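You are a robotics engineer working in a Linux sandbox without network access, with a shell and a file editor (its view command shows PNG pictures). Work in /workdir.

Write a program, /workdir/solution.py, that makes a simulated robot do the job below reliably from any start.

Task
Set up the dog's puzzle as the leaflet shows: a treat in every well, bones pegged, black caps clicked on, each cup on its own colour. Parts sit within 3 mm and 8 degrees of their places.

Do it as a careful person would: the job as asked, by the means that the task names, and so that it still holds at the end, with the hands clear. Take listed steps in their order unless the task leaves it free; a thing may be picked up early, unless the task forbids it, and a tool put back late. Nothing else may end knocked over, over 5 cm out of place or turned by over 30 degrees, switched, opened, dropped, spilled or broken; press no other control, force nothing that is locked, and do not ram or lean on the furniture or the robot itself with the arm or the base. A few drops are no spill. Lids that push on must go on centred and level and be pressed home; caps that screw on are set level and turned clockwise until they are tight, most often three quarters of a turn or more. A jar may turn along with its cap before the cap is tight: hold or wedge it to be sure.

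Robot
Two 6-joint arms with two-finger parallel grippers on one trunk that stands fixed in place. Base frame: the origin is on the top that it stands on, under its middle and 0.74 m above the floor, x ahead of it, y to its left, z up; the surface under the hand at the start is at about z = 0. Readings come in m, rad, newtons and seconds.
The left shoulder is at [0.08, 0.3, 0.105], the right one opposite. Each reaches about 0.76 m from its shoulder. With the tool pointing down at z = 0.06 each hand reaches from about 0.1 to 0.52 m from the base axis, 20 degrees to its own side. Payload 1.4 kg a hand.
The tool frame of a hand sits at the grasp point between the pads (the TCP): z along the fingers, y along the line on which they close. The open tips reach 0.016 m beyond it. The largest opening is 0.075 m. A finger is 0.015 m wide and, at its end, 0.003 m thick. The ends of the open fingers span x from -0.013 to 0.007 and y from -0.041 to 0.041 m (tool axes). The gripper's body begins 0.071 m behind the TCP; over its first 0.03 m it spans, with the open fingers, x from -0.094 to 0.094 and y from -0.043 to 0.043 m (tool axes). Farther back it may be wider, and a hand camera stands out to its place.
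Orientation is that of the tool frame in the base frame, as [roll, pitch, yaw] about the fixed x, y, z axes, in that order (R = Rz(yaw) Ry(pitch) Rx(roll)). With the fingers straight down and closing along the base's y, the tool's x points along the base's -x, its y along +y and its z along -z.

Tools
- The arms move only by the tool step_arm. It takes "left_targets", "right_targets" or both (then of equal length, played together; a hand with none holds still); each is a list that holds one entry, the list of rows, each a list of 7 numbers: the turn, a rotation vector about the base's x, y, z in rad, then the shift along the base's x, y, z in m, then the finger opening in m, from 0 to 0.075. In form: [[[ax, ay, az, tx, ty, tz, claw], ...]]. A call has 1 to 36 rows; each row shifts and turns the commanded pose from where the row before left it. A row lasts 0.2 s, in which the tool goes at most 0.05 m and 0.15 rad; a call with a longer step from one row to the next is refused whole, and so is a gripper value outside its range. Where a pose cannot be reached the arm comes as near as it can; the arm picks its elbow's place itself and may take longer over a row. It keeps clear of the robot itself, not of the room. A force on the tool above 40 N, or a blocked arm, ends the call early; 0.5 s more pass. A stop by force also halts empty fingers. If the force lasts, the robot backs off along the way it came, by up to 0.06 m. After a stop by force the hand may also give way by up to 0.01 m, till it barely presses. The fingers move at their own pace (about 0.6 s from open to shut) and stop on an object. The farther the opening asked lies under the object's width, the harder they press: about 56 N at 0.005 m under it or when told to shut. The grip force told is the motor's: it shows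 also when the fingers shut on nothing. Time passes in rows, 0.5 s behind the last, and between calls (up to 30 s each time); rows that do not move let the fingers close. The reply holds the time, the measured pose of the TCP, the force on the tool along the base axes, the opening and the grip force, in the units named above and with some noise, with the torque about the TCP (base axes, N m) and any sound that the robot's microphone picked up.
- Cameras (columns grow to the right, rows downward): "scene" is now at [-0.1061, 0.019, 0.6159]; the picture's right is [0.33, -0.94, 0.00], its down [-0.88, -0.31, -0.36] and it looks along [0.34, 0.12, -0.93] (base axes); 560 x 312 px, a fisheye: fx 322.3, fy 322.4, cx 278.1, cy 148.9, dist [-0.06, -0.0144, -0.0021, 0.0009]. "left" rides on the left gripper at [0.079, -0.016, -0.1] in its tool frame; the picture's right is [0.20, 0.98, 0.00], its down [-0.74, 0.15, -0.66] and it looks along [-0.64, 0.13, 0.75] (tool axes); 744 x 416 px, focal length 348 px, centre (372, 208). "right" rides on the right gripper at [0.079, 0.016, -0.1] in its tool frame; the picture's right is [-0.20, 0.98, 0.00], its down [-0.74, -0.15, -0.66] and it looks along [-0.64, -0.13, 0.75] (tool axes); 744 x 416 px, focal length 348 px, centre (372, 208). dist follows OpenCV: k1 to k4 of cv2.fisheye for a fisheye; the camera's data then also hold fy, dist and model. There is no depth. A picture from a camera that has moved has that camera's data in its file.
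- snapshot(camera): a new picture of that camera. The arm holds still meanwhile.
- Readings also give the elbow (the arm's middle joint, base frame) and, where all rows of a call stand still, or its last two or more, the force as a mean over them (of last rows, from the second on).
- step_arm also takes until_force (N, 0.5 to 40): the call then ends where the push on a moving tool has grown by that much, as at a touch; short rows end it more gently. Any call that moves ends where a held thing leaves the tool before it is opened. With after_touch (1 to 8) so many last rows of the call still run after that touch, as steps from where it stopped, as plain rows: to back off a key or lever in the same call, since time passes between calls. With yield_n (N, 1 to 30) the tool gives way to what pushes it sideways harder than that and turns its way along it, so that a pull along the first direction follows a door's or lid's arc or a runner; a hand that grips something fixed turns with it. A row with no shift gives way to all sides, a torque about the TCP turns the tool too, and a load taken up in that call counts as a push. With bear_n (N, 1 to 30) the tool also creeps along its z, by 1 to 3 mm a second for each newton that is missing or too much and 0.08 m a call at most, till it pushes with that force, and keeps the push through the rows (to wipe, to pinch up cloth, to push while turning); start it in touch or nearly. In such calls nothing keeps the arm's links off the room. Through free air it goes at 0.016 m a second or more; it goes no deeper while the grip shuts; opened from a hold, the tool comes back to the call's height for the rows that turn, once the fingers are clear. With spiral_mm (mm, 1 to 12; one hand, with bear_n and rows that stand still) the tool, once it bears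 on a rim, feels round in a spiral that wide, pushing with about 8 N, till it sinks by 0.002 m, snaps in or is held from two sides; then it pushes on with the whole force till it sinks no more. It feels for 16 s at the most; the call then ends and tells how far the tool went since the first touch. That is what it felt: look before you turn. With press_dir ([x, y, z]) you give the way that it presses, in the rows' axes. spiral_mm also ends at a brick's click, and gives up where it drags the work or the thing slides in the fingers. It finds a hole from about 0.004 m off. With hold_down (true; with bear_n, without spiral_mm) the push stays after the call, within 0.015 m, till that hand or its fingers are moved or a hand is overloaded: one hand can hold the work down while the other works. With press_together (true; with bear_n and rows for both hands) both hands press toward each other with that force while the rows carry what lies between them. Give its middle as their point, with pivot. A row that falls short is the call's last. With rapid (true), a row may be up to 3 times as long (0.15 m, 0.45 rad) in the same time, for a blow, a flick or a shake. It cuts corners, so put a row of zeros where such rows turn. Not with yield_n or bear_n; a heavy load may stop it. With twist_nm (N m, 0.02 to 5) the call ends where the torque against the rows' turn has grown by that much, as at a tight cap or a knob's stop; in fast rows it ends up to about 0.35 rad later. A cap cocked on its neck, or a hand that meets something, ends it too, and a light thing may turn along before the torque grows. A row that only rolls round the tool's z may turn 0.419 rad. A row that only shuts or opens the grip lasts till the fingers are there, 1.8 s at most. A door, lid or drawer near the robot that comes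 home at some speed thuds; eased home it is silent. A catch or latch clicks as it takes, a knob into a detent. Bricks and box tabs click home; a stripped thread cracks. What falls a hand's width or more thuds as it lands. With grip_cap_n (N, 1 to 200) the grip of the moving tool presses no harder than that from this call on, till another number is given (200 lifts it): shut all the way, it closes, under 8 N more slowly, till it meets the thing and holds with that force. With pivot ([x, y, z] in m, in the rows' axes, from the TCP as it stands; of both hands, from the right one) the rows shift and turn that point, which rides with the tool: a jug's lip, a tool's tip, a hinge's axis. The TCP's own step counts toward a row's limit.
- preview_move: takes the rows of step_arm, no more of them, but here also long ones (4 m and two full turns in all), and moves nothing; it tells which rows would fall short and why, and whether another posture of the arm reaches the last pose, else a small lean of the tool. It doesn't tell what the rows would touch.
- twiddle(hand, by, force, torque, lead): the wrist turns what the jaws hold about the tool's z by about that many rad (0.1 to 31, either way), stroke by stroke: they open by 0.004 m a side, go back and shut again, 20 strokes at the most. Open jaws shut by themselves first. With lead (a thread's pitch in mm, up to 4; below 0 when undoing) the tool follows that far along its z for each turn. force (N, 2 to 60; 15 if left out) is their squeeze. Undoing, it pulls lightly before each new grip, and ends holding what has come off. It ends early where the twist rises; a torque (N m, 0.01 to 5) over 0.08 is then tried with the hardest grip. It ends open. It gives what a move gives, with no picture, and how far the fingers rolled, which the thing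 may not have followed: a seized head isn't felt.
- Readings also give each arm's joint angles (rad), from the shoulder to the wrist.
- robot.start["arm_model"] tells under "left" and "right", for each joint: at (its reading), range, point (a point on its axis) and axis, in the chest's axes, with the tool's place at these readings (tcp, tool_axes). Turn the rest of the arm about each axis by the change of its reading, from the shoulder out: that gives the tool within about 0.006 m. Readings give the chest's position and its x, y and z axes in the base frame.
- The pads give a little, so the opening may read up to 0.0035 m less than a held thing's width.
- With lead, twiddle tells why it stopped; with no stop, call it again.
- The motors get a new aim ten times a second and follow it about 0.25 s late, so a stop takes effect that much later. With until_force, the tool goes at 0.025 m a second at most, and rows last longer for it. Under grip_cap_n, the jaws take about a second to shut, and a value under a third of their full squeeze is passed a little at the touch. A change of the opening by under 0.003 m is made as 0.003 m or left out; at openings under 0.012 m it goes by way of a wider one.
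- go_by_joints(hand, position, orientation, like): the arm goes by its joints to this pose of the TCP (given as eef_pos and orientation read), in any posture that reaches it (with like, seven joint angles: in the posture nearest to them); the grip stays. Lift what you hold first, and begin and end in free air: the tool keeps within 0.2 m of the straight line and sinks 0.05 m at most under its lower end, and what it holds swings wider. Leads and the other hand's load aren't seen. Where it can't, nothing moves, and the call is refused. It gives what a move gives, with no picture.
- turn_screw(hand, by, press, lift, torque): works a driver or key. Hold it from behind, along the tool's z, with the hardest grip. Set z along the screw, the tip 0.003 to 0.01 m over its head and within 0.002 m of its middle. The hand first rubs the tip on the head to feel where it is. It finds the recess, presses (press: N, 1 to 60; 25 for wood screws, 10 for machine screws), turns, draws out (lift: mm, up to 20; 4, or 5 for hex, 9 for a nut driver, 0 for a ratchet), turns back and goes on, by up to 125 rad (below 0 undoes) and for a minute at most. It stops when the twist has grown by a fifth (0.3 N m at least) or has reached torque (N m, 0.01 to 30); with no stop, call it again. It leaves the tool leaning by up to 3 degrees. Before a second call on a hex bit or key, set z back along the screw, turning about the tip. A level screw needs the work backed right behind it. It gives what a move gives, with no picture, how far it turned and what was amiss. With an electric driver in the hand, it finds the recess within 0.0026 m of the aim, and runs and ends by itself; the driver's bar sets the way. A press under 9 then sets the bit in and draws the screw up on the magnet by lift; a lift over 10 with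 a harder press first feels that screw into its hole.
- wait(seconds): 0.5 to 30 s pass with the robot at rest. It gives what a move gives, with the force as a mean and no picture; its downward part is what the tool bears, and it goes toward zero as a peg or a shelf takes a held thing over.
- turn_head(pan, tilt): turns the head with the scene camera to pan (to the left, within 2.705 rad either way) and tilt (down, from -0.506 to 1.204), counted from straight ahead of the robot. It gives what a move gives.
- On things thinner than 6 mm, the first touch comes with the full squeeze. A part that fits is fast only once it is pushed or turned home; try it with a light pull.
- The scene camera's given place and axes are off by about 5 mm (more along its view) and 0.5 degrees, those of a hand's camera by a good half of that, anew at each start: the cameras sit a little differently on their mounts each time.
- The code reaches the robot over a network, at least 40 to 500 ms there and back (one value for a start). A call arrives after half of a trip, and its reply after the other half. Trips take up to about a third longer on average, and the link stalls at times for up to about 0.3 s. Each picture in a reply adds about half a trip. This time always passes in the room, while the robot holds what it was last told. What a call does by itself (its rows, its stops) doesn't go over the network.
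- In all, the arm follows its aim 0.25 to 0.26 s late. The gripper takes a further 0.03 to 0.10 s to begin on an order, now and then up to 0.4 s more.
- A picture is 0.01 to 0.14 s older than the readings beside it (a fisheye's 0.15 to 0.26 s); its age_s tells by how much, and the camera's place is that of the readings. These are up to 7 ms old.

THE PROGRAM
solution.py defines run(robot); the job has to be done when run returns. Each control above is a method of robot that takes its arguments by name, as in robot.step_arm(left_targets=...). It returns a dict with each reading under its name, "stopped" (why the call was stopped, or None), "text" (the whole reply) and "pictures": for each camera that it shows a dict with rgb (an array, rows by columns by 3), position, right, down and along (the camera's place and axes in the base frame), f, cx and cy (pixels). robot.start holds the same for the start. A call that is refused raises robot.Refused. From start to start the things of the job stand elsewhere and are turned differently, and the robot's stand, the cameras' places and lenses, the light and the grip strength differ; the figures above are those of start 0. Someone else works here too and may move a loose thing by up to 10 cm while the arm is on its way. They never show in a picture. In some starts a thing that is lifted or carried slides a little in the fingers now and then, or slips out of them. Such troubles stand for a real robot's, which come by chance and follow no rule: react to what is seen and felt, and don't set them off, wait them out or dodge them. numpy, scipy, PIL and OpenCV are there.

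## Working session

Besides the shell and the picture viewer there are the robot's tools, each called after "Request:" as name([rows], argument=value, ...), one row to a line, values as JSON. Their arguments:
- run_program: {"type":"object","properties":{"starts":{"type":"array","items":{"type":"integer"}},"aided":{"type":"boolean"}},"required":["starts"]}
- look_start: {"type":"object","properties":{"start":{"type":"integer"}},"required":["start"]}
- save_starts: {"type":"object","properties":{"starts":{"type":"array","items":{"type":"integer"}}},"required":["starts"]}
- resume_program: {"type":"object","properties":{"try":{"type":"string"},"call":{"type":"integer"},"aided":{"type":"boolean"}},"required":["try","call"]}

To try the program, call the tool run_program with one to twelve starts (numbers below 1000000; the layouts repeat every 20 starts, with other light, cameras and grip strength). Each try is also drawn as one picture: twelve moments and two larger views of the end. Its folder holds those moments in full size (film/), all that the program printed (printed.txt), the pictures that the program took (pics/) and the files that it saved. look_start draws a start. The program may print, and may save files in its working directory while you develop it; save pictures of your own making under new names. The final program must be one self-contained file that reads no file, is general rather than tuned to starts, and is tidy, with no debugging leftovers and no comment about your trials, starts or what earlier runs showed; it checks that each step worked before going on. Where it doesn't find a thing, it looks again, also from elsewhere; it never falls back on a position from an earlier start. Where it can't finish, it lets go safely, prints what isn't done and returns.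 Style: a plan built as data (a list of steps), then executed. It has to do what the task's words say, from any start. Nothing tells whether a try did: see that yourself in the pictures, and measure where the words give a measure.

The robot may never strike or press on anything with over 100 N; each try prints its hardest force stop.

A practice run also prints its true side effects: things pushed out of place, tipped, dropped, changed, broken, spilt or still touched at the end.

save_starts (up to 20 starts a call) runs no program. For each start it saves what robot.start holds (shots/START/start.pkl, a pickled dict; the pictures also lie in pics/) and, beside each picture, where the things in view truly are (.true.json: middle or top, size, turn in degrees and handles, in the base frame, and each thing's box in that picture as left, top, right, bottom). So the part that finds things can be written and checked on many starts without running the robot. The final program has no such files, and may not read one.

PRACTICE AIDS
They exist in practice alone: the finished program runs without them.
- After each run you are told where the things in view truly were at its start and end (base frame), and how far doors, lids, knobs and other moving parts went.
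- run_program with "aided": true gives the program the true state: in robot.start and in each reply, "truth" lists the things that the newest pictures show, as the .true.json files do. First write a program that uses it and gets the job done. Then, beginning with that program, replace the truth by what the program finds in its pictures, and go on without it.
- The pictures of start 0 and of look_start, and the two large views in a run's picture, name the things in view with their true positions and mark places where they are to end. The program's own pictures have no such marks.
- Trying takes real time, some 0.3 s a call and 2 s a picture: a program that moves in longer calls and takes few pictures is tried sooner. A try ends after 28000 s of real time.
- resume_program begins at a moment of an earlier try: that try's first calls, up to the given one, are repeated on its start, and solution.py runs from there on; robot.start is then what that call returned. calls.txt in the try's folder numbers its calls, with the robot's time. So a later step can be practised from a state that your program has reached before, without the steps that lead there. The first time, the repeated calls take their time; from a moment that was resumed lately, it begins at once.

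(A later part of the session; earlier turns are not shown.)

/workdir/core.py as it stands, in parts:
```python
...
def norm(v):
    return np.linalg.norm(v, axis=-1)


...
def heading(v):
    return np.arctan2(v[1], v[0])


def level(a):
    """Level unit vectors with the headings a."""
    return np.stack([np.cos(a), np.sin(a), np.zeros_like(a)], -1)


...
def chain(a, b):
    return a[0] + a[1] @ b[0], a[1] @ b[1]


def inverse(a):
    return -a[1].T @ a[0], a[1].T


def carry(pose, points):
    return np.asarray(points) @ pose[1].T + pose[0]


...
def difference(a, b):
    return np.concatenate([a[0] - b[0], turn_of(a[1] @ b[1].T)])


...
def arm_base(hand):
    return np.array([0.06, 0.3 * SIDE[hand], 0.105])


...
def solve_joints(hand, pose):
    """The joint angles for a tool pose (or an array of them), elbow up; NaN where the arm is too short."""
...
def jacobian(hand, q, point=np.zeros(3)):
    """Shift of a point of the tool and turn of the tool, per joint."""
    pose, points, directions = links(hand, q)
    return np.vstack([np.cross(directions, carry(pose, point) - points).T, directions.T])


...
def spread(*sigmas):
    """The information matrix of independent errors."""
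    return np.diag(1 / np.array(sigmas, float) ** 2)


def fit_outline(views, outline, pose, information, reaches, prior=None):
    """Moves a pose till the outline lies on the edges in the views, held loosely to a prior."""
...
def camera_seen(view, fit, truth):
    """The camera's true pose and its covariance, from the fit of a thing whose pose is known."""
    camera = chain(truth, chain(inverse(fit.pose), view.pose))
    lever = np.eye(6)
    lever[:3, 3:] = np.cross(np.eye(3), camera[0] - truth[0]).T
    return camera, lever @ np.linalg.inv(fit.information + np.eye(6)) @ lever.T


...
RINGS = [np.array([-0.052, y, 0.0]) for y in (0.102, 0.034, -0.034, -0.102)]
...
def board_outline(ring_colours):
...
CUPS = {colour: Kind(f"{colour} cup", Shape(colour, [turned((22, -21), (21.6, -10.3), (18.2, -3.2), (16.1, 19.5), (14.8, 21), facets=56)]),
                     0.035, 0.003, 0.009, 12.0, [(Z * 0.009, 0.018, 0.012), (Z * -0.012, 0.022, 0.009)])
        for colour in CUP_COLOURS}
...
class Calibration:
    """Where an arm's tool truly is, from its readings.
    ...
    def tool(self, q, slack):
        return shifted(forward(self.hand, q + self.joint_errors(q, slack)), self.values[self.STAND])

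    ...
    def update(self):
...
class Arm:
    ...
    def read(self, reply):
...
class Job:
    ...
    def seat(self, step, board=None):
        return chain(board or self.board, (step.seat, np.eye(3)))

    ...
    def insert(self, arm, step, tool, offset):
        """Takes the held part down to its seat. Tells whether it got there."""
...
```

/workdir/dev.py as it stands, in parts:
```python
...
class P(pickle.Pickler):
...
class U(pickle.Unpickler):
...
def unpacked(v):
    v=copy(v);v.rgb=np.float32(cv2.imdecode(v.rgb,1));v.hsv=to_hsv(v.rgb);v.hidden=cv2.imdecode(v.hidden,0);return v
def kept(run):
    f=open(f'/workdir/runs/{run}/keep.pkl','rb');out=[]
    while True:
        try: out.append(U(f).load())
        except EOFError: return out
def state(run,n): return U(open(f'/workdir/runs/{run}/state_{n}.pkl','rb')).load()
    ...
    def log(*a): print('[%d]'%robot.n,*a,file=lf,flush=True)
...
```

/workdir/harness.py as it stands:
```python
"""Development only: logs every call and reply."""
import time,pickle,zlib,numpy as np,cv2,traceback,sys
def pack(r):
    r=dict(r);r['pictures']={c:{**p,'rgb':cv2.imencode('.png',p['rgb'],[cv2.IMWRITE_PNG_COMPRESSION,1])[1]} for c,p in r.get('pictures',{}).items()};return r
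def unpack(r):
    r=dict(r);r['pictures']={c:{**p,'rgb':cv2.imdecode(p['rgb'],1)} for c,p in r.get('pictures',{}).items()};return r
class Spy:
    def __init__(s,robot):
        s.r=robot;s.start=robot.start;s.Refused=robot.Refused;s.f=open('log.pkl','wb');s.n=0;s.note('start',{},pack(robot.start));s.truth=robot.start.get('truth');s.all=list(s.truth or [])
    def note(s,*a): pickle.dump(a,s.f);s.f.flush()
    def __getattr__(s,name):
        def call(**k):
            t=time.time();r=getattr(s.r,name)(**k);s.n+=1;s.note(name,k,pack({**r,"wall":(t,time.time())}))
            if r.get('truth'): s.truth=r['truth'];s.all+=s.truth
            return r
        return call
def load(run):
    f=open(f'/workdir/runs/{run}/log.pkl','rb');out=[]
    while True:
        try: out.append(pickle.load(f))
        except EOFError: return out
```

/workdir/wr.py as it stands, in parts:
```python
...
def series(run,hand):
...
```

```bash
cd /workdir; ls runs | tail -4; grep -v "settle\|options\|calib\|direct\|truth-f\|  held\|  board" runs/016_start0/log.txt | cut -c1-200 | sed -n '/== cap 1/,$p'
```

```text
016_start0
016_start2
016_start3
016_start4
[104] == cap 1 cpu 20
[106]   seen cap 0.59 [ 263.9 -309.9   18. ] tilt 0 moved [ 2.8 -8.9  0. ]
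[106]   take right grasp 16 cost -0.24 q [-0.1 -0.4  2.3  0.9  1.4 -0.6]
[109]   grip gap 22.7 in hand [-1.5 -0.8 12.7] 36.5
[112]   seated bone 1 0.60 447 [-0.7 -0.6  1.7] [ 0.  -0.1 -0.2]
[112]   miss 2.4
[117]   seated bone 1 0.66 475 [-0.5 -0.7  1.5] [ 0.1 -0.1 -0.2]
[117]   miss 0.7
[117]    short [ 0.7 -0.  12.5]
[118]    bear 4.0 {} [1.7 1.4 6.9] []
[118]    then  [ 0.7  0.2 -0.9]
[118]    short [ 0.7  0.2 -0.9]
[119]    bear 20.0 {} [-1.2 -1.3 15.8] ['heard: snap']
[119]    then  [ 0.3  0.  -3.6]
[119]    short [ 0.3  0.  -3.6]
[120]    bear 1.0 {} [-4.1 -4.7  3.7] []
[120]    then  [ 0.7  0.2 -1.8]
[123]    resync [ 0.1  0.  -1.5  9.4 -0.1  0.1] short 1.3 [ -9.9 -28.2 -21.  -16.9 -15.3 -10.   12.6  15.3  12.   17.1  17.1  12.5]
[124]   seated cap 1 0.88 77 [-1.8 -1.8  1.1] [ 0.2 -0.1 -1.1]
[125] == cap 2 cpu 22
[127]   seen cap 0.77 [ 198.7 -222.9   19.1] tilt 0 moved [ 7.7 -6.1  1.1]
[127]   take right grasp 15 cost -0.33 q [ 0.5 -0.5  2.4  1.1  1.4 -0.8]
[130]   grip gap 23.0 in hand [-2.7  0.1 13. ] 37.1
[133]   seated bone 2 0.61 500 [-0.1 -0.6  1.7] [-0.2  0.1  0.9]
[133]   miss 5.5
[136]   seated bone 2 0.66 528 [-0.3 -0.8  1.8] [ 0.  -0.1  1.1]
[136]   miss 3.6
[139]   seated bone 2 0.65 523 [-0.3 -0.8  1.7] [0.1 0.1 1.2]
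[139]   miss 3.8
[143]    short [-0.2 -0.3 15.1]
[144]    bear 4.0 {} [2.  1.4 7.4] []
[144]    then  [ 0.3 -0.1  9.3]
[144]    short [ 0.3 -0.1  9.3]
[145]    bear: the right arm stopped: stopped in row 7 (right hand): it sank and bears again, or is held from two sides; the commanded pose is now the measured one
[145]    bear 8.0 {'spiral_mm': 4} [-0.1  1.3  2. ] ['heard: snap\nstopped in row 7 (right hand): it sank and bears again, or is held from two sides; the commanded pose is now the measured one']
[145]    then  [-0.6  0.6 -1.9]
[145]    short [-0.6  0.6 -1.9]
[146]    bear 1.0 {} [1.1 1.8 4.4] []
[146]    then  [-0.6  0.7 -1.8]
[149]    resync [-1.  -0.6  2.4  5.2 -0.2  0.1] short 6.3 [-10.6 -28.1 -15.6 -17.7 -15.5  -9.7  11.9  21.7  15.3  14.6  15.9   9.4]
[150]   seated cap 2 0.69 75 [-1.  -0.4  0.6] [0.  0.  0.4]
[151] == peg 1 cpu 23
[153]   seen peg 0.65 [ 280.5 -367.6   28. ] tilt 0 moved [-0.5 -0.5 -0. ]
[153]   take right grasp 15 cost -0.25 q [-0.3 -0.1  2.1  1.   1.6 -0.1]
[157]   grip gap 16.3 in hand [ 0.2 -0.6 20.6] 21.0
[160]   seated bone 1 0.67 413 [-1.2  0.3  1.8] [ 0.1 -0.2 -0.2]
[160]   miss 0.8
[162]   seated bone 1 0.64 393 [-1.2  0.4  1.7] [ 0.1 -0.2 -0.3]
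[162]   miss 3.0
[166]   seated bone 1 0.65 369 [-1.2  0.4  1.7] [ 0.1 -0.1 -0.3]
[166]   miss 0.9
[166]    short [-0.6 -0.7 21.1]
[167]    bear 4.0 {} [2.1 2.7 4.6] []
[167]    then  [-1.6 -2.2 16.4]
[167]    short [-1.6 -2.2 16.4]
[168]    bear: the right arm stopped: stopped in row 11 (right hand): it sank and bears again, or is held from two sides; the commanded pose is now the measured one
[168]    bear 8.0 {'spiral_mm': 4} [0.7 0.5 2.6] ['stopped in row 11 (right hand): it sank and bears again, or is held from two sides; the commanded pose is now the measured one']
[168]    then  [ 1.1 -0.4 -2. ]
[171]    resync [-0.2 -1.2  2.2  4.7  1.2  0.3] short -3.3 [-10.6 -17.5 -23.5 -11.7 -15.6 -13.2  12.3  27.5  10.6  16.5  17.7  12. ]
[172]   seated peg 1 0.48 66 [-0.3  0.2 -1.3] [ 0.2 -0.3 -0.6]
[173] == peg 2 cpu 25
[175]   seen peg 0.56 [422.1 -13.3  27.6] tilt 0 moved [-1.   2.4 -0.4]
[175]   take right grasp 15 cost -0.26 q [0.6 0.6 1.3 1.  1.6 0.1]
[178]   grip gap 16.5 in hand [ 0.1 -0.4 21.5] 22.3
[181]   seated bone 2 0.63 400 [-0.9  0.   1.8] [ 0.  -0.1  1. ]
[181]   miss 2.4
[186]   seated bone 2 0.60 370 [-0.8 -0.2  1.5] [-0.  -0.2  0.9]
[186]   miss 0.9
[186]    short [ 0.5 -0.8 20.2]
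[187]    bear 4.0 {} [-0.4  0.4  6.4] []
[187]    then  [ 2.5  0.6 -3.6]
[191]    resync [ 0.6  0.8 -0.9  4.3  0.9  0.9] short -3.4 [-11.6 -30.  -23.1 -17.  -15.   -9.9  10.3  21.6  14.8  11.7  17.8  11.8]
[192]   seated peg 2 0.42 66 [ 0.4 -0.  -1.3] [ 0.3 -0.2  1.2]
[193] == purple cup cpu 26
[197]   seen purple cup 0.64 [356.3 382.5  29. ] tilt 18 moved [-2.  7. -1.]
[199]   seen purple cup 0.63 [356.9 379.1  29.9] tilt 14 moved [ 0.5 -3.4  0.8]
[199]   take left grasp 16 cost -0.21 q [-0.4  0.2  1.8  1.1  1.5  1. ]
[203]   grip gap 33.3 in hand [ 2.4 -0.1 22.5] 11.7
[207]   miss 3.2
[209]    short [-0.3 -0.5 11. ]
[210]    bear 3.0 {} [ 1.4 -3.8  6.8] []
[210]    then  [-0.7  0.1  2.6]
[210]    short [-0.7  0.1  2.6]
[211]    bear 6.0 {} [ 1.4 -3.2  6.7] []
[211]    then  [-0.9  0.2  2.3]
[214]    resync [-2.7 -1.   1.1  4.7 -2.6 -0.5] short 4.0 [ -7.9 -29.1 -23.5 -23.1 -14.6 -23.    6.9  22.1  14.4  13.3  11.2   4.9]
[215]   seated purple cup 0.34 159 [-0.3  0.4  1.5] [-0.3  0.2 -1.6]
[216] == yellow cup cpu 28
[221]   seen yellow cup 0.70 [484.8  23.7  31.4] tilt 1 moved [-2.5 -2.6  1.4]
[221]   take right grasp 17 cost -0.06 q [0.6 0.7 1.1 0.9 1.6 0.1]
[224]   grip gap 34.3 in hand [ 1.9  0.  19.5] 11.4
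[227]   miss 0.9
[228]    short [ 0.1 -0.9 10. ]
[229]    bear 3.0 {} [-0.7 -0.1  3.8] []
[229]    then  [ 0.7 -0.2  2.9]
[229]    short [ 0.7 -0.2  2.9]
[230]    bear 6.0 {} [-2.3  0.6  8. ] []
[230]    then  [ 0.7 -0.1  2.7]
[234]    resync [ 0.2  2.3 -2.2  7.9 -0.3  0.4] short -2.3 [-13.4 -21.6 -34.2 -18.5 -16.7 -10.7  14.9  17.2  12.   20.4  20.1  13.9]
[235]   seated yellow cup 0.52 158 [-0.6  0.   1.5] [ 0.2 -0.2  1.8]
[236] == red cup cpu 30
[240]   seen red cup 0.74 [374.8 230.8  31. ] tilt 2 moved [-2.   3.1  1. ]
[240]   take left grasp 15 cost -0.36 q [ 0.2  0.2  1.7  1.1  1.5 -0. ]
[244]   grip gap 33.8 in hand [-0.8  0.4 21.7] 12.1
[247]   miss 3.3
[248]    short [0.2 0.7 9.8]
[249]    bear 3.0 {} [ 3.1 -1.6  7.3] []
[249]    then  [-0.4  1.   3.3]
[249]    short [-0.4  1.   3.3]
[250]    bear 6.0 {} [ 1.3 -1.3  7.2] []
[250]    then  [-0.4  1.1  2.9]
[253]    resync [ 0.3 -0.7 -1.1  6.8  0.4  0.2] short 4.3 [-10.6 -26.2 -20.  -18.1 -14.4 -13.2  12.1  19.8  18.   12.   17.2  14.5]
[254]   seated red cup 0.46 150 [0.1 0.1 1.4] [-0.1 -0.2 -2.8]
[255] == green cup cpu 32
[257]   seen green cup 0.68 [442.2 178.   29.9] tilt 1 moved [-2.9  0.4 -0.1]
[257]   take left grasp 15 cost -0.36 q [0.3 0.6 1.2 1.2 1.5 0.1]
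[260]   grip gap 34.3 in hand [-0.2 -0.5 19.4] 7.4
[263]   miss 3.0
[267]    short [-0.8 -0.1  9.9]
[268]    bear 3.0 {} [ 1.2 -1.4  4.7] []
[268]    then  [-1.7  0.9  2. ]
[268]    short [-1.7  0.9  2. ]
[269]    bear 6.0 {} [ 1.4 -1.   7.7] []
[269]    then  [-1.8  0.9  1.9]
[273]    resync [-0.4 -0.3  0.4  4.8 -0.1  0.6] short -2.8 [ -9.5 -23.5 -23.  -15.  -12.8  -9.2   8.4  18.6  20.1  15.5  19.3  13.2]
[274]   seated green cup 0.44 158 [0.2 0.4 0.9] [-0.1 -0.1 -3.6]
[277] end cpu 33
```

```bash
cd /workdir && cat > tm.py <<'E'
from harness import *
for run in sys.argv[1:]:
    L=load(run);A=[];b=[];t0=0;w0=None
    for name,k,r in L[1:]:
        t=r.get('time',t0);A.append([t-t0,name=='snapshot',1]);t0=t;b.append(r['wall'][1]-r['wall'][0])
    A=np.array(A,float);print(run,'wall %.0f in calls %.0f'%(L[-1][2]['wall'][1]-L[1][2]['wall'][0],sum(b)),'sim %.0f pics %d calls %d'%tuple(A.sum(0)),np.linalg.lstsq(A,b,rcond=None)[0].round(2))
E
python3 tm.py 016_start{0,2,3,4}; grep -v "settle\|options\|calib\|direct" runs/016_start4/log.txt | cut -c1-170 | head -64; python3 kv.py 016_start4 inspect,held,after
```

```text
016_start0 wall 1357 in calls 1324 sim 740 pics 62 calls 277 [1.28 0.38 1.28]
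016_start2 wall 1192 in calls 1163 sim 649 pics 58 calls 264 [1.17 0.03 1.52]
016_start3 wall 3806 in calls 3433 sim 2331 pics 169 calls 598 [1.21 0.58 0.84]
016_start4 wall 1136 in calls 1097 sim 561 pics 51 calls 221 [ 0.8  -1.74  3.35]
[9] board [301.4  36.2  39. ] 0.19183169510590184 0.8412514547829008
[9] == treat 8 cpu 3
[26]     truth-found [ 11.5 -16.2   1.4] tilt 0
[26]   seen treat 0.78 [333.5 299.2  16.6] tilt 0 moved [-5.9 -1.8 -1.4]
[26]   take left grasp 14 cost -0.32 q [-0.   0.1  1.9  1.1  1.6  0.7]
[29]   grip gap 20.0 in hand [-1.5  0.9 14. ] 7.4
[32]     truth-found [  5.4 -17.2   0.4] tilt 0
[32]   held 0.85 [-2.2 -0.3  0.7] [ 1.6  1.8 -0.2]
[32]   board 0.67 262 [-0.2  1.5  0.6] [0.  0.4 0.1]
[32]   miss 2.8
[37]   board 0.65 310 [-0.3  1.   0.3] [-0.1  0.2  0.1]
[37]   seated treat 8 0.09 53 [ 0.4  0.7 -0.2] [-0.  0. -0.]
[37]     truth-found [  5.2 -16.6  -0.3] tilt 0
[40]   board 0.67 318 [-0.9  0.1  0. ] [-0.1  0.2 -0.1]
[40]   seated treat 8 0.25 53 [ 0.2  0.9 -0.1] [-0.1  0.  -0. ]
[40]     truth-found [  5.6 -16.    0.2] tilt 0
[40] !! treat 8: the treat is not on its seat
[44]  board again 0.84 [ 0. -0.  0.] [ 0.  0. -0.]
[44] == treat 8 cpu 11
[47]     truth-found [  8.3 -14.7  -0.5] tilt 0
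[47]   seen treat 0.57 [153.7 208.7   9.5] tilt 0 moved [-4.8 -3.   0.5]
[47]   take left grasp 14 cost -0.35 q [ 0.6 -0.4  2.4  1.1  1.6  0.6]
[50]   grip gap 20.2 in hand [-2.3 -0.2 14.4] 6.6
[53]     truth-found [  5.8 -15.2   1.6] tilt 2
[53]   held 0.77 [-1.1  0.1  1.2] [0.2 1.4 0. ]
[53]   board 0.66 268 [-1.5  0.4  0.5] [-0.2  0.4 -0.1]
[53]   miss 2.8
[59]   board 0.61 313 [-0.   1.5  0.3] [-0.1  0.2  0.2]
[59]   seated treat 8 0.06 54 [-2.1  0.9 -0.6] [-0.  -0.   0.1]
[59]     truth-found [  9.5 -18.2  18.3] tilt 0
[62]   board 0.64 321 [-1.6 -0.8  0.2] [-0.2  0.3 -0.2]
[62]   seated treat 8 0.12 53 [-1.7  0.2 -0.5] [ 0.  -0.   0.2]
[62]     truth-found [ 10.  -15.6  18.4] tilt 0
[62] !! treat 8: the treat is not on its seat
[66]  board again 0.83 [ 0. -0. -0.] [0. 0. 0.]
[66] == treat 8 cpu 16
[68]     truth-found [ 11.  -20.    1.7] tilt 0
[68]   seen treat 0.88 [389.  303.   16.3] tilt 0 moved [-6.6 -0.  -1.7]
[68]   take left grasp 14 cost 0.66 q [0.  0.4 1.5 1.1 1.6 0. ]
[74]   grip gap 20.9 in hand [-2.5 -0.1 10.9] 3.6
[77]     truth-found [  5.9 -17.4   0.9] tilt 0
[77]   held 0.69 [-0.8  0.   1.4] [ 0.6  1.5 -0. ]
[77]   board 0.76 206 [-1.4  0.8 -0.2] [-0.   0.4 -0.1]
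[77]   miss 3.4
[84]     truth-found [  6.3 -17.3   1.6] tilt 1
[84]   held 0.70 [-0.6  0.1 -1.2] [ 0.1  0.8 -0. ]
[84]   board 0.79 206 [-2.5 -0.2 -0.3] [-0.2  0.5 -0.1]
[84]   miss 2.1
[88]     truth-found [  6.8 -16.9   2.1] tilt 2
[88]   held 0.67 [-0.9  0.1 -1.3] [ 0.7 -1.1 -0. ]
[88]   board 0.78 205 [-3.2 -0.7 -0.3] [-0.2  0.5 -0.2]
[88]   miss 0.5
[92]     truth-found [  6.7 -16.8   2.1] tilt 2
[92]   held 0.67 [-0.3  0.  -1.2] [-1.1 -1.7  0. ]
[92]   board 0.74 208 [-3.8 -1.1 -0.6] [-0.   0.4 -0.5]
[92]   miss 1.4
[98] !! treat 8: the treat doesn't go in
[100]     truth-found [  7.6 -18.9   4.3] tilt 4
[100]   held 0.74 [ 0.3  0.  -0.3] [-0.8 -0.3  0. ]
[109]  board again 0.82 [ 0.1 -0.1 -0. ] [0. 0. 0.]
[109] == treat 8 cpu 22
[111]     truth-found [ 11.1 -19.8   1.4] tilt 0
[111]   seen treat 0.86 [386.9 302.8  16.6] tilt 0 moved [-4.7  1.8 -1.4]
[111]   take left grasp 14 cost 0.66 q [0.  0.4 1.6 1.1 1.6 0. ]
```

View /workdir/v/b.png

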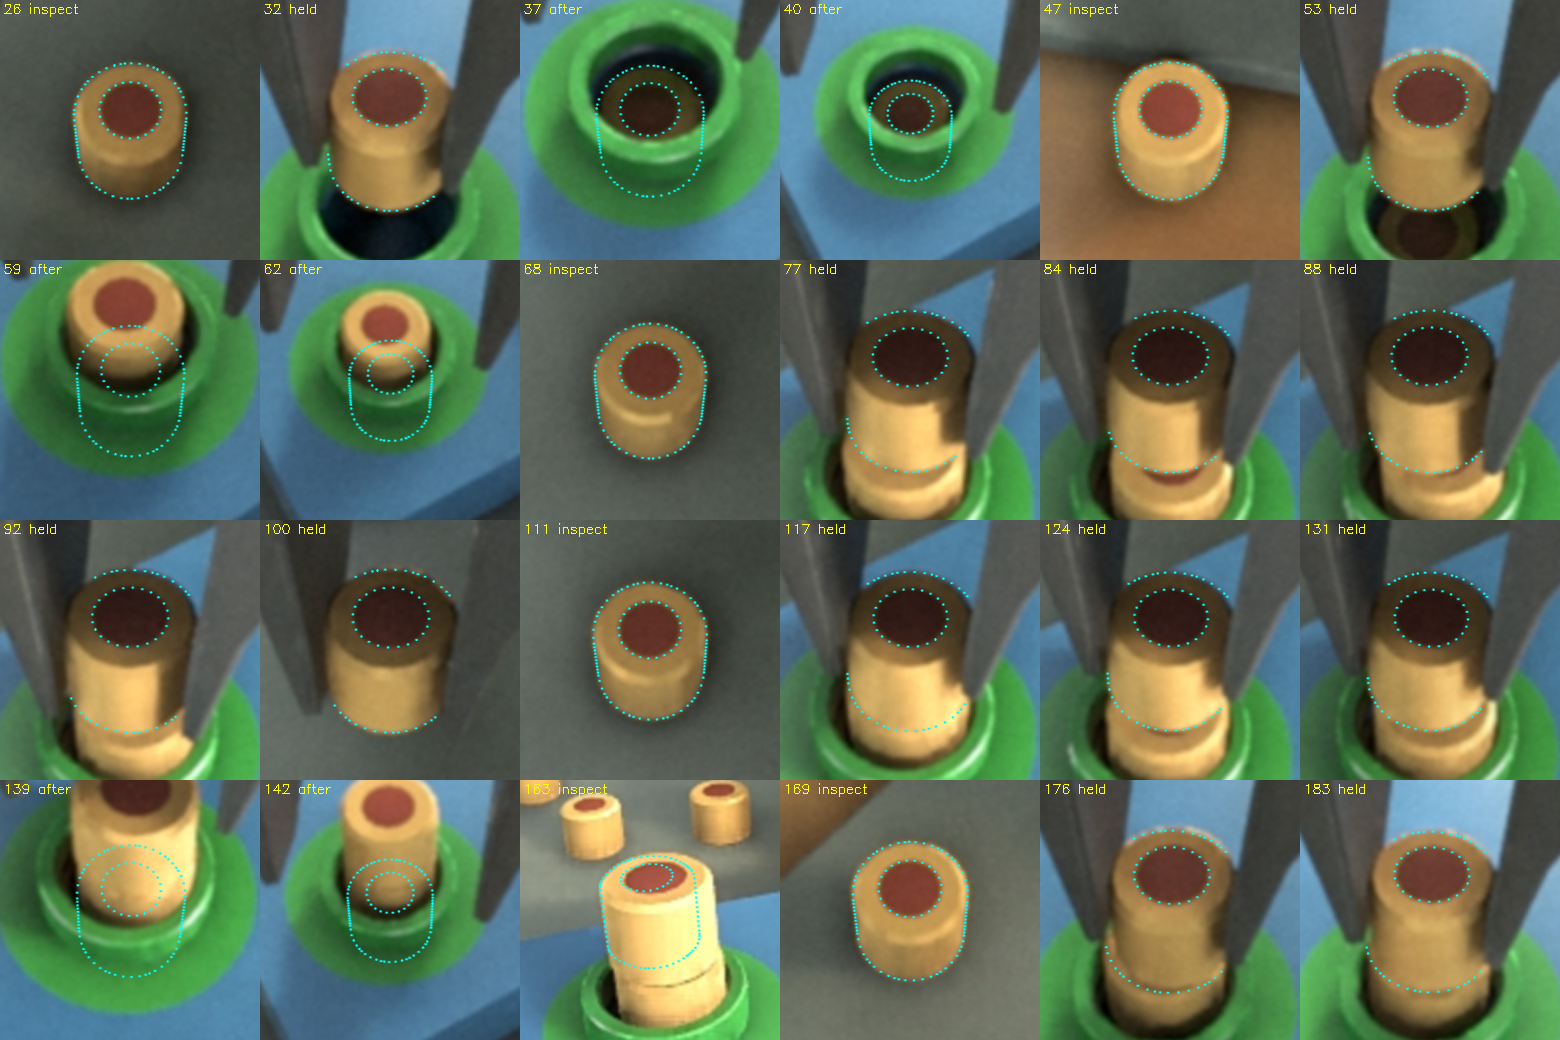

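```bash
cd /workdir && grep -v "settle\|options\|calib\|direct\|resync" runs/016_start3/log.txt | cut -c1-150 | sed -n '/== cap 2/,/== peg 1/p' | grep -v "  held\|  board \|short\|then" | head -30; echo ...;  grep -v "settle\|options\|calib\|direct\|resync" runs/016_start3/log.txt | cut -c1-150 | sed -n '/== purple/,$p' | head -48; KIND=cup python3 kv.py 016_start3,016_start2 inspect,held,after
```

```text
[127] == cap 2 cpu 19
[129]   seen cap 0.63 [ 169.  -254.3   16.5] tilt 31 moved [  6.1 -13.5  -1.5]
[131]   seen cap 0.36 [ 165.9 -260.3   11.4] tilt 90 moved [-3.  -6.  -5.1]
[131] !! cap 2: the cap is not where it was seen
[135] == cap 2 cpu 24
[145]   search 0.51 0.20 [ 289.1 -240.2   20.3]
[145]   search 0.26 0.20 [ 420.2 -511.4   11.6]
[145]   search 0.20 0.12 [ 294.  -290.7   18.1]
[145]   search 0.18 0.21 [ 242.4 -191.2   20.5]
[148]   search 0.21 0.34 [447.8  46.9  20.6]
[148] !! cap 2: the left arm has no free way
[151] == cap 2 cpu 39
[161]   search 0.26 0.21 [ 418.6 -509.4   11.6]
[161]   search 0.20 0.20 [ 240.5 -191.3   20.5]
[161]   search 0.19 0.12 [ 290.4 -292.8   20.4]
[164]   search 0.24 0.30 [448.4  46.4  20.5]
[168]   search 0.38 0.24 [ 293.4 -227.4   20.4]
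[168]   search 0.37 0.56 [ 168.  -253.2   12.1]
[173]   seen cap 0.54 [ 169.3 -255.6   15.6] tilt 28 moved [ 1.4 -2.4  3.5]
[173]   take left grasp 18 cost 0.90 q [ 1.4  0.8  0.9  1.   1.4 -1.1]
[179]   grip gap 22.6 in hand [-0.3 -0.2 13.4] 35.5
[182]   seated bone 2 0.47 353 [ 1.3 -0.9 -0. ] [-0.1  0.2  0.2]
[182]     truth-found [3.1 0.9 1.3] tilt 0 yaw -0.0
[182]   miss 1.9
[187]   seated bone 2 0.40 480 [ 1.1 -0.3  0.5] [0. 0. 1.]
[187]     truth-found [3.7 0.2 2.2] tilt 0 yaw -0.9
[187]   miss 0.8
[188]    bear 4.0 {} [ 0.3 -0.7  2.1] []
[189]    bear: the left arm stopped: stopped in row 7 (left hand): it sank and bears again, or is held from two sides; the commanded pose is now the m
[189]    bear 8.0 {'spiral_mm': 4} [-1.9  1.2  3.3] ['stopped in row 7 (left hand): it sank and bears again, or is held from two sides; the commanded 
...
[251] == purple cup cpu 58
[255]     truth-found [ 3.8 -2.1 -0. ] tilt 0
[255]   seen purple cup 0.71 [368.2 197.1  30. ] tilt 2 moved [-4.3  2.5 -0. ]
[255]   take left grasp 16 cost -0.24 q [0.3 0.  1.9 0.8 1.6 0.1]
[259]   grip gap 33.6 in hand [ 2.   1.  21.2] 13.4
[262]     truth-found [-0.2 -1.7 -2.4] tilt 3
[262]   held 0.51 [-0.2 -0.5  0.6] [ 1.3 -1.  -0.9]
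[262]   board 0.71 79 [ 2.2 -1.  -0.4] [-0.2  0.2  0.1]
[262]   miss 2.1
[265]    short [ 1.1  0.2 11.3]
[266]    bear 3.0 {} [ 0.7 -3.7  5.1] []
[266]    then  [ 3.8 -7.1  7. ]
[266]    short [ 3.8 -7.1  7. ]
[267]    bear 8.0 {'spiral_mm': 4} [ 0.3 -1.7 11.9] []
[267]    then  [ 4.5 -7.6  2. ]
[267]    short [ 4.5 -7.6  2. ]
[268]    bear 6.0 {} [-1.  -0.2  7.2] []
[268]    then  [ 4.4 -7.8  2.2]
[273]   board 0.69 82 [ 0.2 -1.8 -0.3] [-0.   0.2 -0. ]
[273]   seated purple cup 0.23 151 [ 2.3 -0.9  0.8] [-0.3  0.4  0.5]
[273]     truth-found [ 6.9 -5.5  4.4] tilt 14
[276]   board 0.61 83 [ 1.8 -0.7  0.5] [-0.1  0.2  0.3]
[276]   seated purple cup 0.24 158 [ 0.   3.9 -0.3] [ 0.2 -0.2 -0.2]
[276]     truth-found [  7.  -11.1   4.6] tilt 14
[276] !! purple cup: the purple cup is not on its seat
[280]  board again 0.66 [ 0.3 -0.3  0.1] [0.  0.  0.1]
[280] == purple cup cpu 64
[282]     truth-found [1.  0.2 5.3] tilt 14
[282]   seen purple cup 0.24 [ 261.  -140.2   59.7] tilt 94 moved [-4.8  3.2 -0.3]
[282] !! purple cup: the purple cup is not where it was seen
[285]  board again 0.66 [ 0.3 -0.3  0.1] [0.  0.  0.1]
[285] == purple cup cpu 69
[293]  board again 0.66 [ 0.3 -0.3  0.1] [ 0.  -0.   0.1]
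[295]   search 0.25 0.30 [ 258.4 -142.7   59.6]
[297]   search 0.19 0.29 [ 266.7 -142.8   61.5]
[318]   search 0.26 0.45 [ 264.1 -139.5   62.9]
[320]     truth-found [-0.4  1.2  4.8] tilt 14
[320]   seen purple cup 0.23 [ 262.4 -141.2   60.2] tilt 0 moved [-1.8 -1.7 -2.7]
[320] !! purple cup: the purple cup is not where it was seen
[323]  board again 0.66 [ 0.3 -0.3  0.1] [0.  0.  0.1]
[323] == purple cup cpu 101
[331]  board again 0.65 [ 0.4 -0.3  0. ] [ 0.  -0.   0.1]
[333]   search 0.13 0.30 [ 257.6 -142.4   59.8]
[335]   search 0.08 0.27 [ 258.  -138.6   62.3]
[384] !! purple cup: the right arm has no free way
[387]  board again 0.65 [ 0.3 -0.4  0.1] [0. 0. 0.]
[387] == purple cup cpu 161
[395]  board again 0.66 [ 0.3 -0.3  0.1] [ 0.  -0.   0.1]
```

View /workdir/v/b.png

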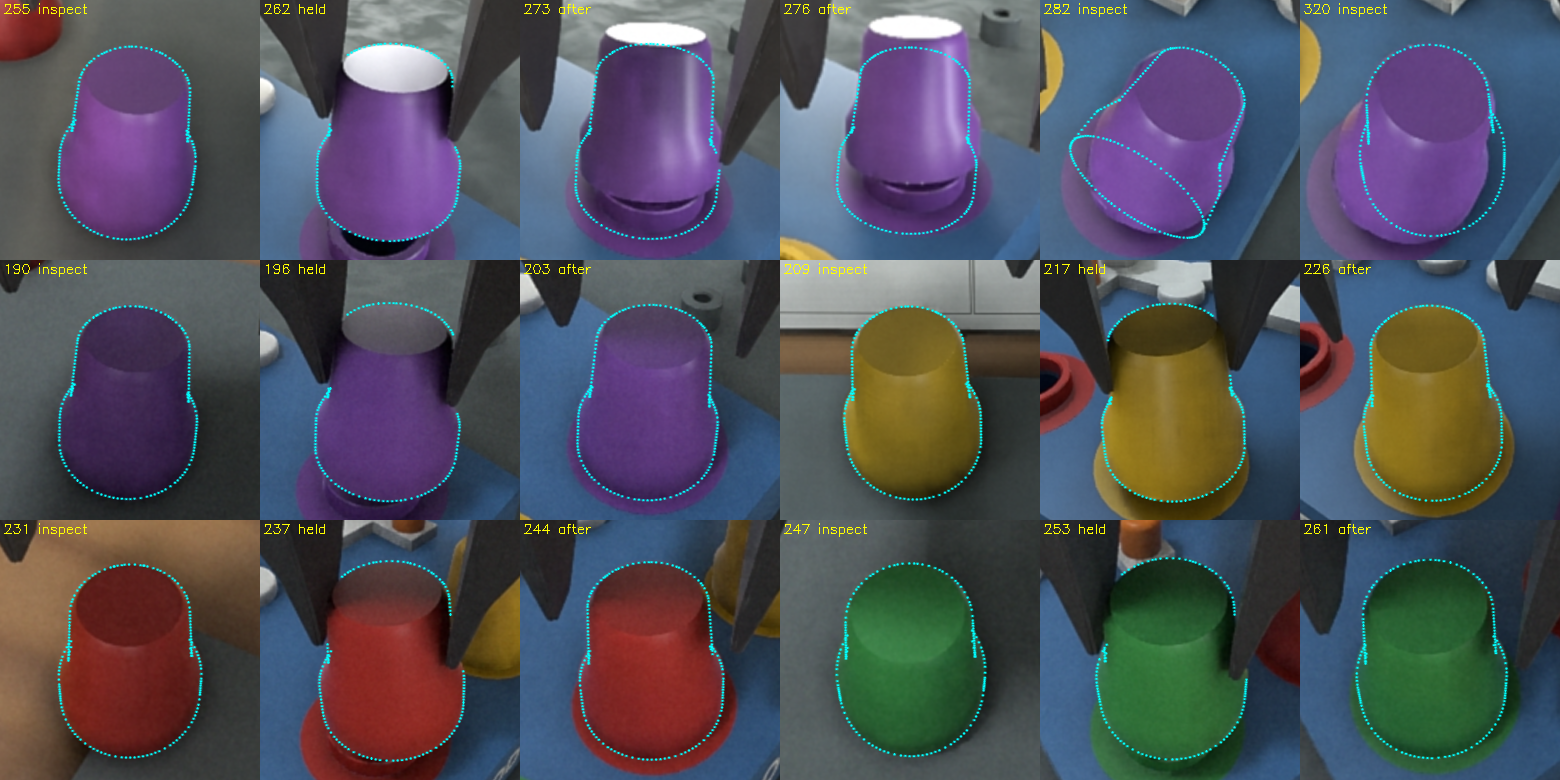

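```bash
cd /workdir && cat > bd.py <<'E'
from dev import *
from harness import load
band=np.array([.011,.022,.017,.015,.016,.011])
def rd(r,h): return (np.array(r[h+'_eef_pos']),Rotation.from_euler('xyz',r[h+'_orientation']).as_matrix())
for run in sys.argv[1:]:
    L=load(run);last=None;prev=False
    for n,(name,k,r) in enumerate(L):
        if 'left_eef_pos' not in r: continue
        if 'bear_n' in k and not prev:
            h='left' if 'left_targets' in k else 'right';a,b=rd(last,h),rd(r,h);qa,qb=solve_joints(h,a),solve_joints(h,b)
            J=jacobian(h,qa,np.array([0,0,.02]));d=np.array(k['press_dir']);dz=(b[0]-a[0])@d;want=np.linalg.solve(J,np.r_[d*dz,0,0,0])
            pred=J[:3]@(-np.clip(np.linalg.solve(J,np.r_[d*(dz+.012),0,0,0]),-band,band));got=J[:3]@(qb-qa)
            out=level(heading(a[0]-arm_base(h)));lat=lambda v:np.array([(v-d*(v@d))@out,(v-d*(v@d))@np.cross(Z,out)])*1000
            print(run[-2:],n,h[0],'r %.2f dz %4.1f'%(norm((a[0]-arm_base(h))[:2]),dz*1000),'pred',lat(pred),'got',lat(got),'want',(want*1000).round().astype(int),'lag',((want-qb+qa)*1000).round().astype(int))
        prev='bear_n' in k;last=r
E
python3 bd.py 016_start{0,2,3}
```

```text
t0 74 r r 0.45 dz 37.9 pred [-0.1 -0. ] got [ 2.3 -0.5] want [   0  -12  169 -157    0    0] lag [ 1 -9 13 -3 -1 -1]
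t0 98 r r 0.36 dz 39.3 pred [ 0.7 -0. ] got [2.6 0.6] want [   0    3  151 -155    0    0] lag [-1  2 -3 13  1 -1]
t0 118 r r 0.44 dz 13.4 pred [0.3 0. ] got [0.7 0.2] want [  0  -1  55 -54   0   0] lag [ -1   6 -10  12   0   0]
t0 144 r r 0.35 dz  5.6 pred [ 0.8 -0. ] got [ 0.7 -0.1] want [  0   1  21 -22   0   0] lag [ 0  2 -2  5  0  0]
t0 167 r r 0.43 dz  4.3 pred [-0.3  0. ] got [-1.3  0.1] want [  0  -3  22 -19   0   0] lag [-1  5 -8  2 -1 -1]
t0 187 r r 0.33 dz 24.5 pred [ 1.5 -0. ] got [3.9 0. ] want [  0  10  86 -95   0   0] lag [ 0  7 -9 23  0 -1]
t0 210 l r 0.46 dz  8.4 pred [0.1 0. ] got [-0.5 -0.2] want [  0  -2  37 -35   0   0] lag [-1  3 -4  2 -1 -2]
t0 229 r r 0.30 dz  7.2 pred [1.8 0. ] got [ 1.2 -0. ] want [  0   5  25 -30   0   0] lag [ 0  5 -7 12  0  1]
t0 249 l r 0.35 dz  6.9 pred [1. 0.] got [-1.2 -0.4] want [  0   2  25 -27   0   0] lag [-1  3 -4 -1  0 -1]
t0 268 l r 0.29 dz  8.3 pred [1.4 0. ] got [-2.  -0.5] want [  0   4  28 -32   0   0] lag [ 0  5 -6 -2  3 -1]
t2 55 r r 0.45 dz 38.6 pred [0.1 0. ] got [2.2 0.8] want [   0   -8  166 -157    0    0] lag [-1 -4  5  4  2  0]
t2 75 r r 0.36 dz 37.4 pred [1. 0.] got [3.1 0.5] want [   0    8  139 -147    0    0] lag [  1   6 -10  22   3   0]
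t2 113 l r 0.39 dz 14.6 pred [1. 0.] got [ 1.1 -0.2] want [  0   5  52 -57   0   0] lag [-1  4 -7 11 -2 -1]
t2 137 r r 0.36 dz 13.1 pred [ 0.9 -0. ] got [-1.   0.3] want [  0   3  48 -51   0   0] lag [-1  6 -8  4  0 -2]
t2 156 r r 0.43 dz 24.2 pred [-0.2  0. ] got [ 1.3 -1.2] want [   0   -8  109 -101    0    0] lag [ 0 -6  9 -3 -7  0]
t2 180 r r 0.33 dz 24.0 pred [1.9 0. ] got [3.  0.4] want [  0  14  81 -95   0   0] lag [ -1   6 -10  22  -1  -2]
t2 199 l r 0.47 dz  9.0 pred [0.1 0. ] got [-1.2  0.1] want [  0  -3  40 -37   0   0] lag [ 0  0  2 -6  1  0]
t2 221 r r 0.31 dz 10.9 pred [1.4 0. ] got [-0.1  0.7] want [  0   5  38 -44   0   0] lag [-3  5 -6  6 -1 -2]
t2 239 l r 0.35 dz  6.7 pred [ 1.2 -0. ] got [-0.2 -0.6] want [  0   3  23 -26   0   0] lag [ 1  3 -3  2  5  0]
t2 256 l r 0.30 dz  7.1 pred [1.4 0. ] got [-0.  -0.2] want [  0   3  24 -27   0   0] lag [ 0  2 -2  2  0  0]
t3 75 r r 0.45 dz 37.2 pred [-0.2  0. ] got [ 2.2 -0.5] want [   0  -14  170 -156    0    0] lag [-1 -8 12 -2 -6 -2]
t3 95 r r 0.36 dz 39.1 pred [ 0.8 -0. ] got [3.3 1. ] want [   0    4  150 -154    0    0] lag [ 0  1 -3 15  5 -2]
t3 119 l r 0.39 dz 13.6 pred [2. 0.] got [ 3.5 -0.3] want [  0  11  43 -54   0   0] lag [ -1   9 -22  41   0  -3]
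t3 188 l r 0.49 dz  6.7 pred [2.4 0.1] got [ 3.3 -0.9] want [  0   8  17 -26   0   0] lag [ -3   5 -27  54  -2  -1]
t3 225 r r 0.43 dz 21.2 pred [-0.6  0. ] got [1.8 0.4] want [  0 -13 106 -93   0   0] lag [-2  1 -1  7 -2 -2]
t3 245 r r 0.33 dz 22.9 pred [ 1.7 -0. ] got [1.3 0.1] want [  0  11  78 -90   0   0] lag [  1   9 -13  18   2  -1]
t3 266 l r 0.47 dz  4.2 pred [-0.1  0. ] got [ 8.6 -0.5] want [  0  -2  20 -18   0   0] lag [-1 -2 -1 34 -2 -2]
```

```bash
cd /workdir && cat > lk.py <<'E'
from dev import *
from harness import load
run=sys.argv[1];L=load(run);lo,hi=int(sys.argv[2]),int(sys.argv[3]);h=sys.argv[4]
lines=open(f'runs/{run}/log.txt').read().split('\n');q0=None
for n in range(lo,hi+1):
    name,k,r=L[n]
    if h+'_eef_pos' in r:
        q=solve_joints(h,(np.array(r[h+'_eef_pos']),Rotation.from_euler('xyz',r[h+'_orientation']).as_matrix()))
        if q0 is not None: print(n,name,'dq',((q-q0)*1000).round(1))
        q0=q
    for l in lines:
        if l.startswith('[%d]'%n) and any(w in l for w in('settle','board','miss','truth')): print('     ',l[:110])
E
python3 lk.py 016_start0 131 143 right; python3 lk.py 016_start0 158 166 right;python3 - <<'E'
import sys;sys.path.insert(0,'/workdir')
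from dev import *
import glob,json
np.set_printoptions(precision=4)
for run in('016_start0','016_start2','016_start3'):
    n=max(int(f.split('_')[-1][:-4]) for f in glob.glob(f'/workdir/runs/{run}/state_*'))
    for a in state(run,n).arms: print(run,a.hand,a.calibration.values[12:18]*1000,(a.lead*1000).round().ravel())
print({t['name']:t['size'] for t in kept('016_start0')[-1][4]})
E
```

```text
132 step_arm dq [  90.3  770.6 -895.5   68.2  109.4  740.7]
      [133]   board 0.76 47 [-0.2 -1.7 -0.2] [-0.   0.  -0.2]
      [133]     truth-found [ 3.9 -4.8 -1.5] tilt 0 yaw 0.2
      [133]   miss 5.5
134 step_arm dq [ -9.1  -3.5  68.3 -52.7   4.1  -5. ]
      [134]    settle [-1.2 -0.   5.1] [ 0.5 -0.6  0. ]
135 step_arm dq [  0.5 -15.4   1.6   4.9  -0.   10.3]
      [135]    settle [-0.3 -0.1  0.2] [ 0.1 -0.1  0.5]
      [136]   board 0.78 43 [-2.5  1.1 -0.8] [0.  0.1 0.3]
      [136]     truth-found [ 5.7 -7.7 -0.9] tilt 0 yaw -0.5
      [136]   miss 3.6
137 step_arm dq [ 18.   -4.   16.9 -16.   -3.7   7.9]
      [137]    settle [ 0.9 -0.4  2.6] [ 0.2 -0.1 -0.2]
138 step_arm dq [ 0.8 -8.6 -0.9  0.8  8.3 -1.2]
      [138]    settle [ 0.4 -0.1 -0.6] [ 0.2  0.5 -0.3]
      [139]   board 0.81 53 [-0.2 -1.5 -0.7] [-0.   0.2 -0.3]
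      [139]     truth-found [ 4.1 -4.7 -0.8] tilt 0 yaw -0.0
      [139]   miss 3.8
140 step_arm dq [-23.1   0.7  -0.5  10.3 -17.8 -12.8]
      [140]    settle [ 1.5  1.1 -1.3] [-0.1 -0.2  0.2]
141 step_arm dq [-0.5  1.1 -1.4 -6.7 -1.9 -0.5]
      [141]    settle [ 0.3  0.1 -1.4] [-0.3 -0.   0.2]
142 step_arm dq [-1.4  0.2  0.2 -0.3 -0.2 -1.3]
      [142]    settle [-0.   0.5 -1.3] [-0.3 -0.   0.2]
143 step_arm dq [ 1.   0.   0.8 -0.8  0.2  1. ]
159 step_arm dq [ 1180.9   785.2 -1048.4   331.    109.9   833.5]
      [160]     truth-found [ 2.4 -6.8 -0.9] tilt 1
      [160]   board 0.81 77 [ 1.  -0.5  0.1] [0.2 0.1 0.1]
      [160]     truth-found [ 3.9 -7.3 -2.1] tilt 0 yaw 0.1
      [160]   miss 0.8
161 step_arm dq [-10.8  -2.1  40.1 -36.3 -13.5  -4.6]
      [161]    settle [-0.4  0.1 -0.8] [-0.2  0.1  0. ]
      [162]     truth-found [ 4.3 -7.2 -0.9] tilt 2
      [162]   board 0.81 72 [-0.5  0.1  0.4] [ 0.  -0.   0.2]
      [162]     truth-found [ 5.5 -8.1 -2.1] tilt 0 yaw 0.0
      [162]   miss 3.0
163 step_arm dq [ -2.8  47.  -79.5  69.9 -22.8  -0.3]
      [163]    settle [ 0.5 -0.8 -1.6] [-0.2  0.2  0. ]
164 step_arm dq [ 1.6 -1.5  4.3 -3.2  7.8  0.6]
      [164]    settle [ 0.6 -0.6 -0.4] [-0.1  0.3 -0.1]
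165 step_arm dq [ 0.5  1.9 -3.2  2.   2.  -1.4]
      [165]    settle [ 0.4 -0.5 -0.4] [ 0.1  0.4 -0.2]
      [166]     truth-found [ 4.  -8.6 -0.5] tilt 4
      [166]   board 0.84 75 [-1.   1.2 -0.4] [0.2 0.2 0.3]
      [166]     truth-found [ 6.  -9.3 -1.4] tilt 0 yaw -0.1
      [166]   miss 0.9
016_start0 left [1.9444 0.9124 1.2912 0.0964 1.6619 1.5309] [-11. -27. -19. -18. -14. -13.  12.  20.  18.  12.  17.  14.]
016_start0 right [3.2597 1.2465 0.0751 0.9975 2.1725 0.9008] [-15. -19. -23. -18. -16.  -8.  15.  18.  12.  18.  20.  14.]
016_start2 left [1.5257 1.4096 0.739  0.7441 0.9073 0.3833] [ -8. -26. -17. -13. -10. -16.   5.  23.  14.   9.  13.  14.]
016_start2 right [2.7679 1.4263 0.03   1.1249 2.1683 1.1249] [ -7. -24. -25. -19. -14.  -8.   7.  16.  16.  17.  18.  13.]
016_start3 left [1.6126 1.9374 0.3247 0.6032 1.8767 0.8406] [ -3. -18. -24.  -5.  -3.  -2.   7.  20.   3.  15.   6.  12.]
016_start3 right [ 2.2451  1.4163 -0.2651  1.0961  2.0485  1.3157] [-14. -21.  -5. -14.  -8. -16.   7.  11.  18.   8.   7.   7.]
{'marrow treat': [0.022, 0.022, 0.018], 'green puzzle cup': [0.044, 0.044, 0.042], 'red puzzle cup': [0.044, 0.044, 0.042], 'yellow puzzle cup': [0.044, 0.044, 0.042], 'purple puzzle cup': [0.044, 0.044, 0.042], 'bone paddle': [0.123, 0.066, 0.024], 'lock peg': [0.018, 0.018, 0.038]}
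```

```bash
cd /workdir && cat > sl.py <<'E'
from dev import *
from harness import load
from wr import series
import glob
np.set_printoptions(precision=2)
def data(run):
    L=load(run);n=min(int(f.split('_')[-1][:-4]) for f in glob.glob(f'runs/{run}/state_*'));job=state(run,n);out={'left':[],'right':[]}
    outline=board_outline([s.kind.shape.colour for r in RINGS for s in job.plan if s.kind in CUPS.values() and norm(s.seat[:2]-r[:2])<1e-6])
    S={h:series(run,h) for h in out}
    for tag,n,v,things,truth,board in kept(run):
        if tag!='board': continue
        m=max(i for i in range(n+1) if L[i][0]=='snapshot');h=L[m][1]['camera'];v=unpacked(v)
        hist=[s for s in S[h] if s[0]<m];s=hist[-1]
        if s[2] is None: continue
        sl=np.zeros(6)
        for a,b in zip(hist,hist[1:]): sl=np.clip(sl-(b[1]-a[1])/.003,-1,1)
        f=fit_outline([v],outline,things[0][1],spread(*[.01]*3,*[.03]*3),(3,2))
        if f.score>.5: out[h].append((s[1],sl,s[2],s[3],*camera_seen(v,f,board),m))
    return out
if __name__=='__main__':
  try: D=pickle.load(open('/tmp/sl.pkl','rb'))
  except Exception: D={r:data(r) for r in sys.argv[1:]};pickle.dump(D,open('/tmp/sl.pkl','wb'))
  for r in D:
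    for h,A in D[r].items():
      if len(A)<12: continue
      for name,feat in(('none',lambda a:0*a[1]),('dir',lambda a:a[1]),('aim',lambda a:a[2]/.015),('tanh',lambda a:np.tanh(a[2]/.004)),('tau',lambda a:np.tanh(a[3]/.2))):
        Calibration.USUAL[12:18]=0;P=np.diag(Calibration.PRIOR).copy();P[12:18]=1/.004**2;Calibration.PRIOR=np.diag(P)
        c=Calibration(h);c.sightings=[(a[0],feat(a),a[4],a[5]) for a in A];c.update();c.update()
        R=[];chi=[]
        for q,sl,cam,dv in c.sightings:
            pred=chain(c.tool(q,sl),c.mount);m=difference(cam,pred);chi.append(m@np.linalg.solve(dv+c.SCATTER,m));p=inverse(c.mount)[0]
            R.append(carry(cam,p)-carry(pred,p))
        print(r,h,len(A),name,'chi %.2f'%np.mean(chi),'rms',np.std(R,0)*1000,'coef',c.values[12:18]*1000)
E
rm -f /tmp/sl.pkl; python3 sl.py 016_start{0,2,3,4}
```

```text
016_start4 left 19 none chi 3.55 rms [0.29 0.37 0.3 ] coef [0. 0. 0. 0. 0. 0.]
016_start4 left 19 dir chi 3.34 rms [0.26 0.35 0.29] coef [-0.35 -0.26 -0.68 -0.52  0.09 -0.46]
016_start4 left 19 aim chi 2.59 rms [0.22 0.33 0.22] coef [-3.09 -0.67 -1.31 -1.22 -1.92  2.71]
016_start4 left 19 tanh chi 2.68 rms [0.21 0.34 0.24] coef [-1.2  -0.34 -0.73 -0.55 -0.82  1.39]
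016_start4 left 19 tau chi 3.29 rms [0.24 0.36 0.26] coef [-0.64 -0.01  1.   -0.69 -0.41 -0.93]
```

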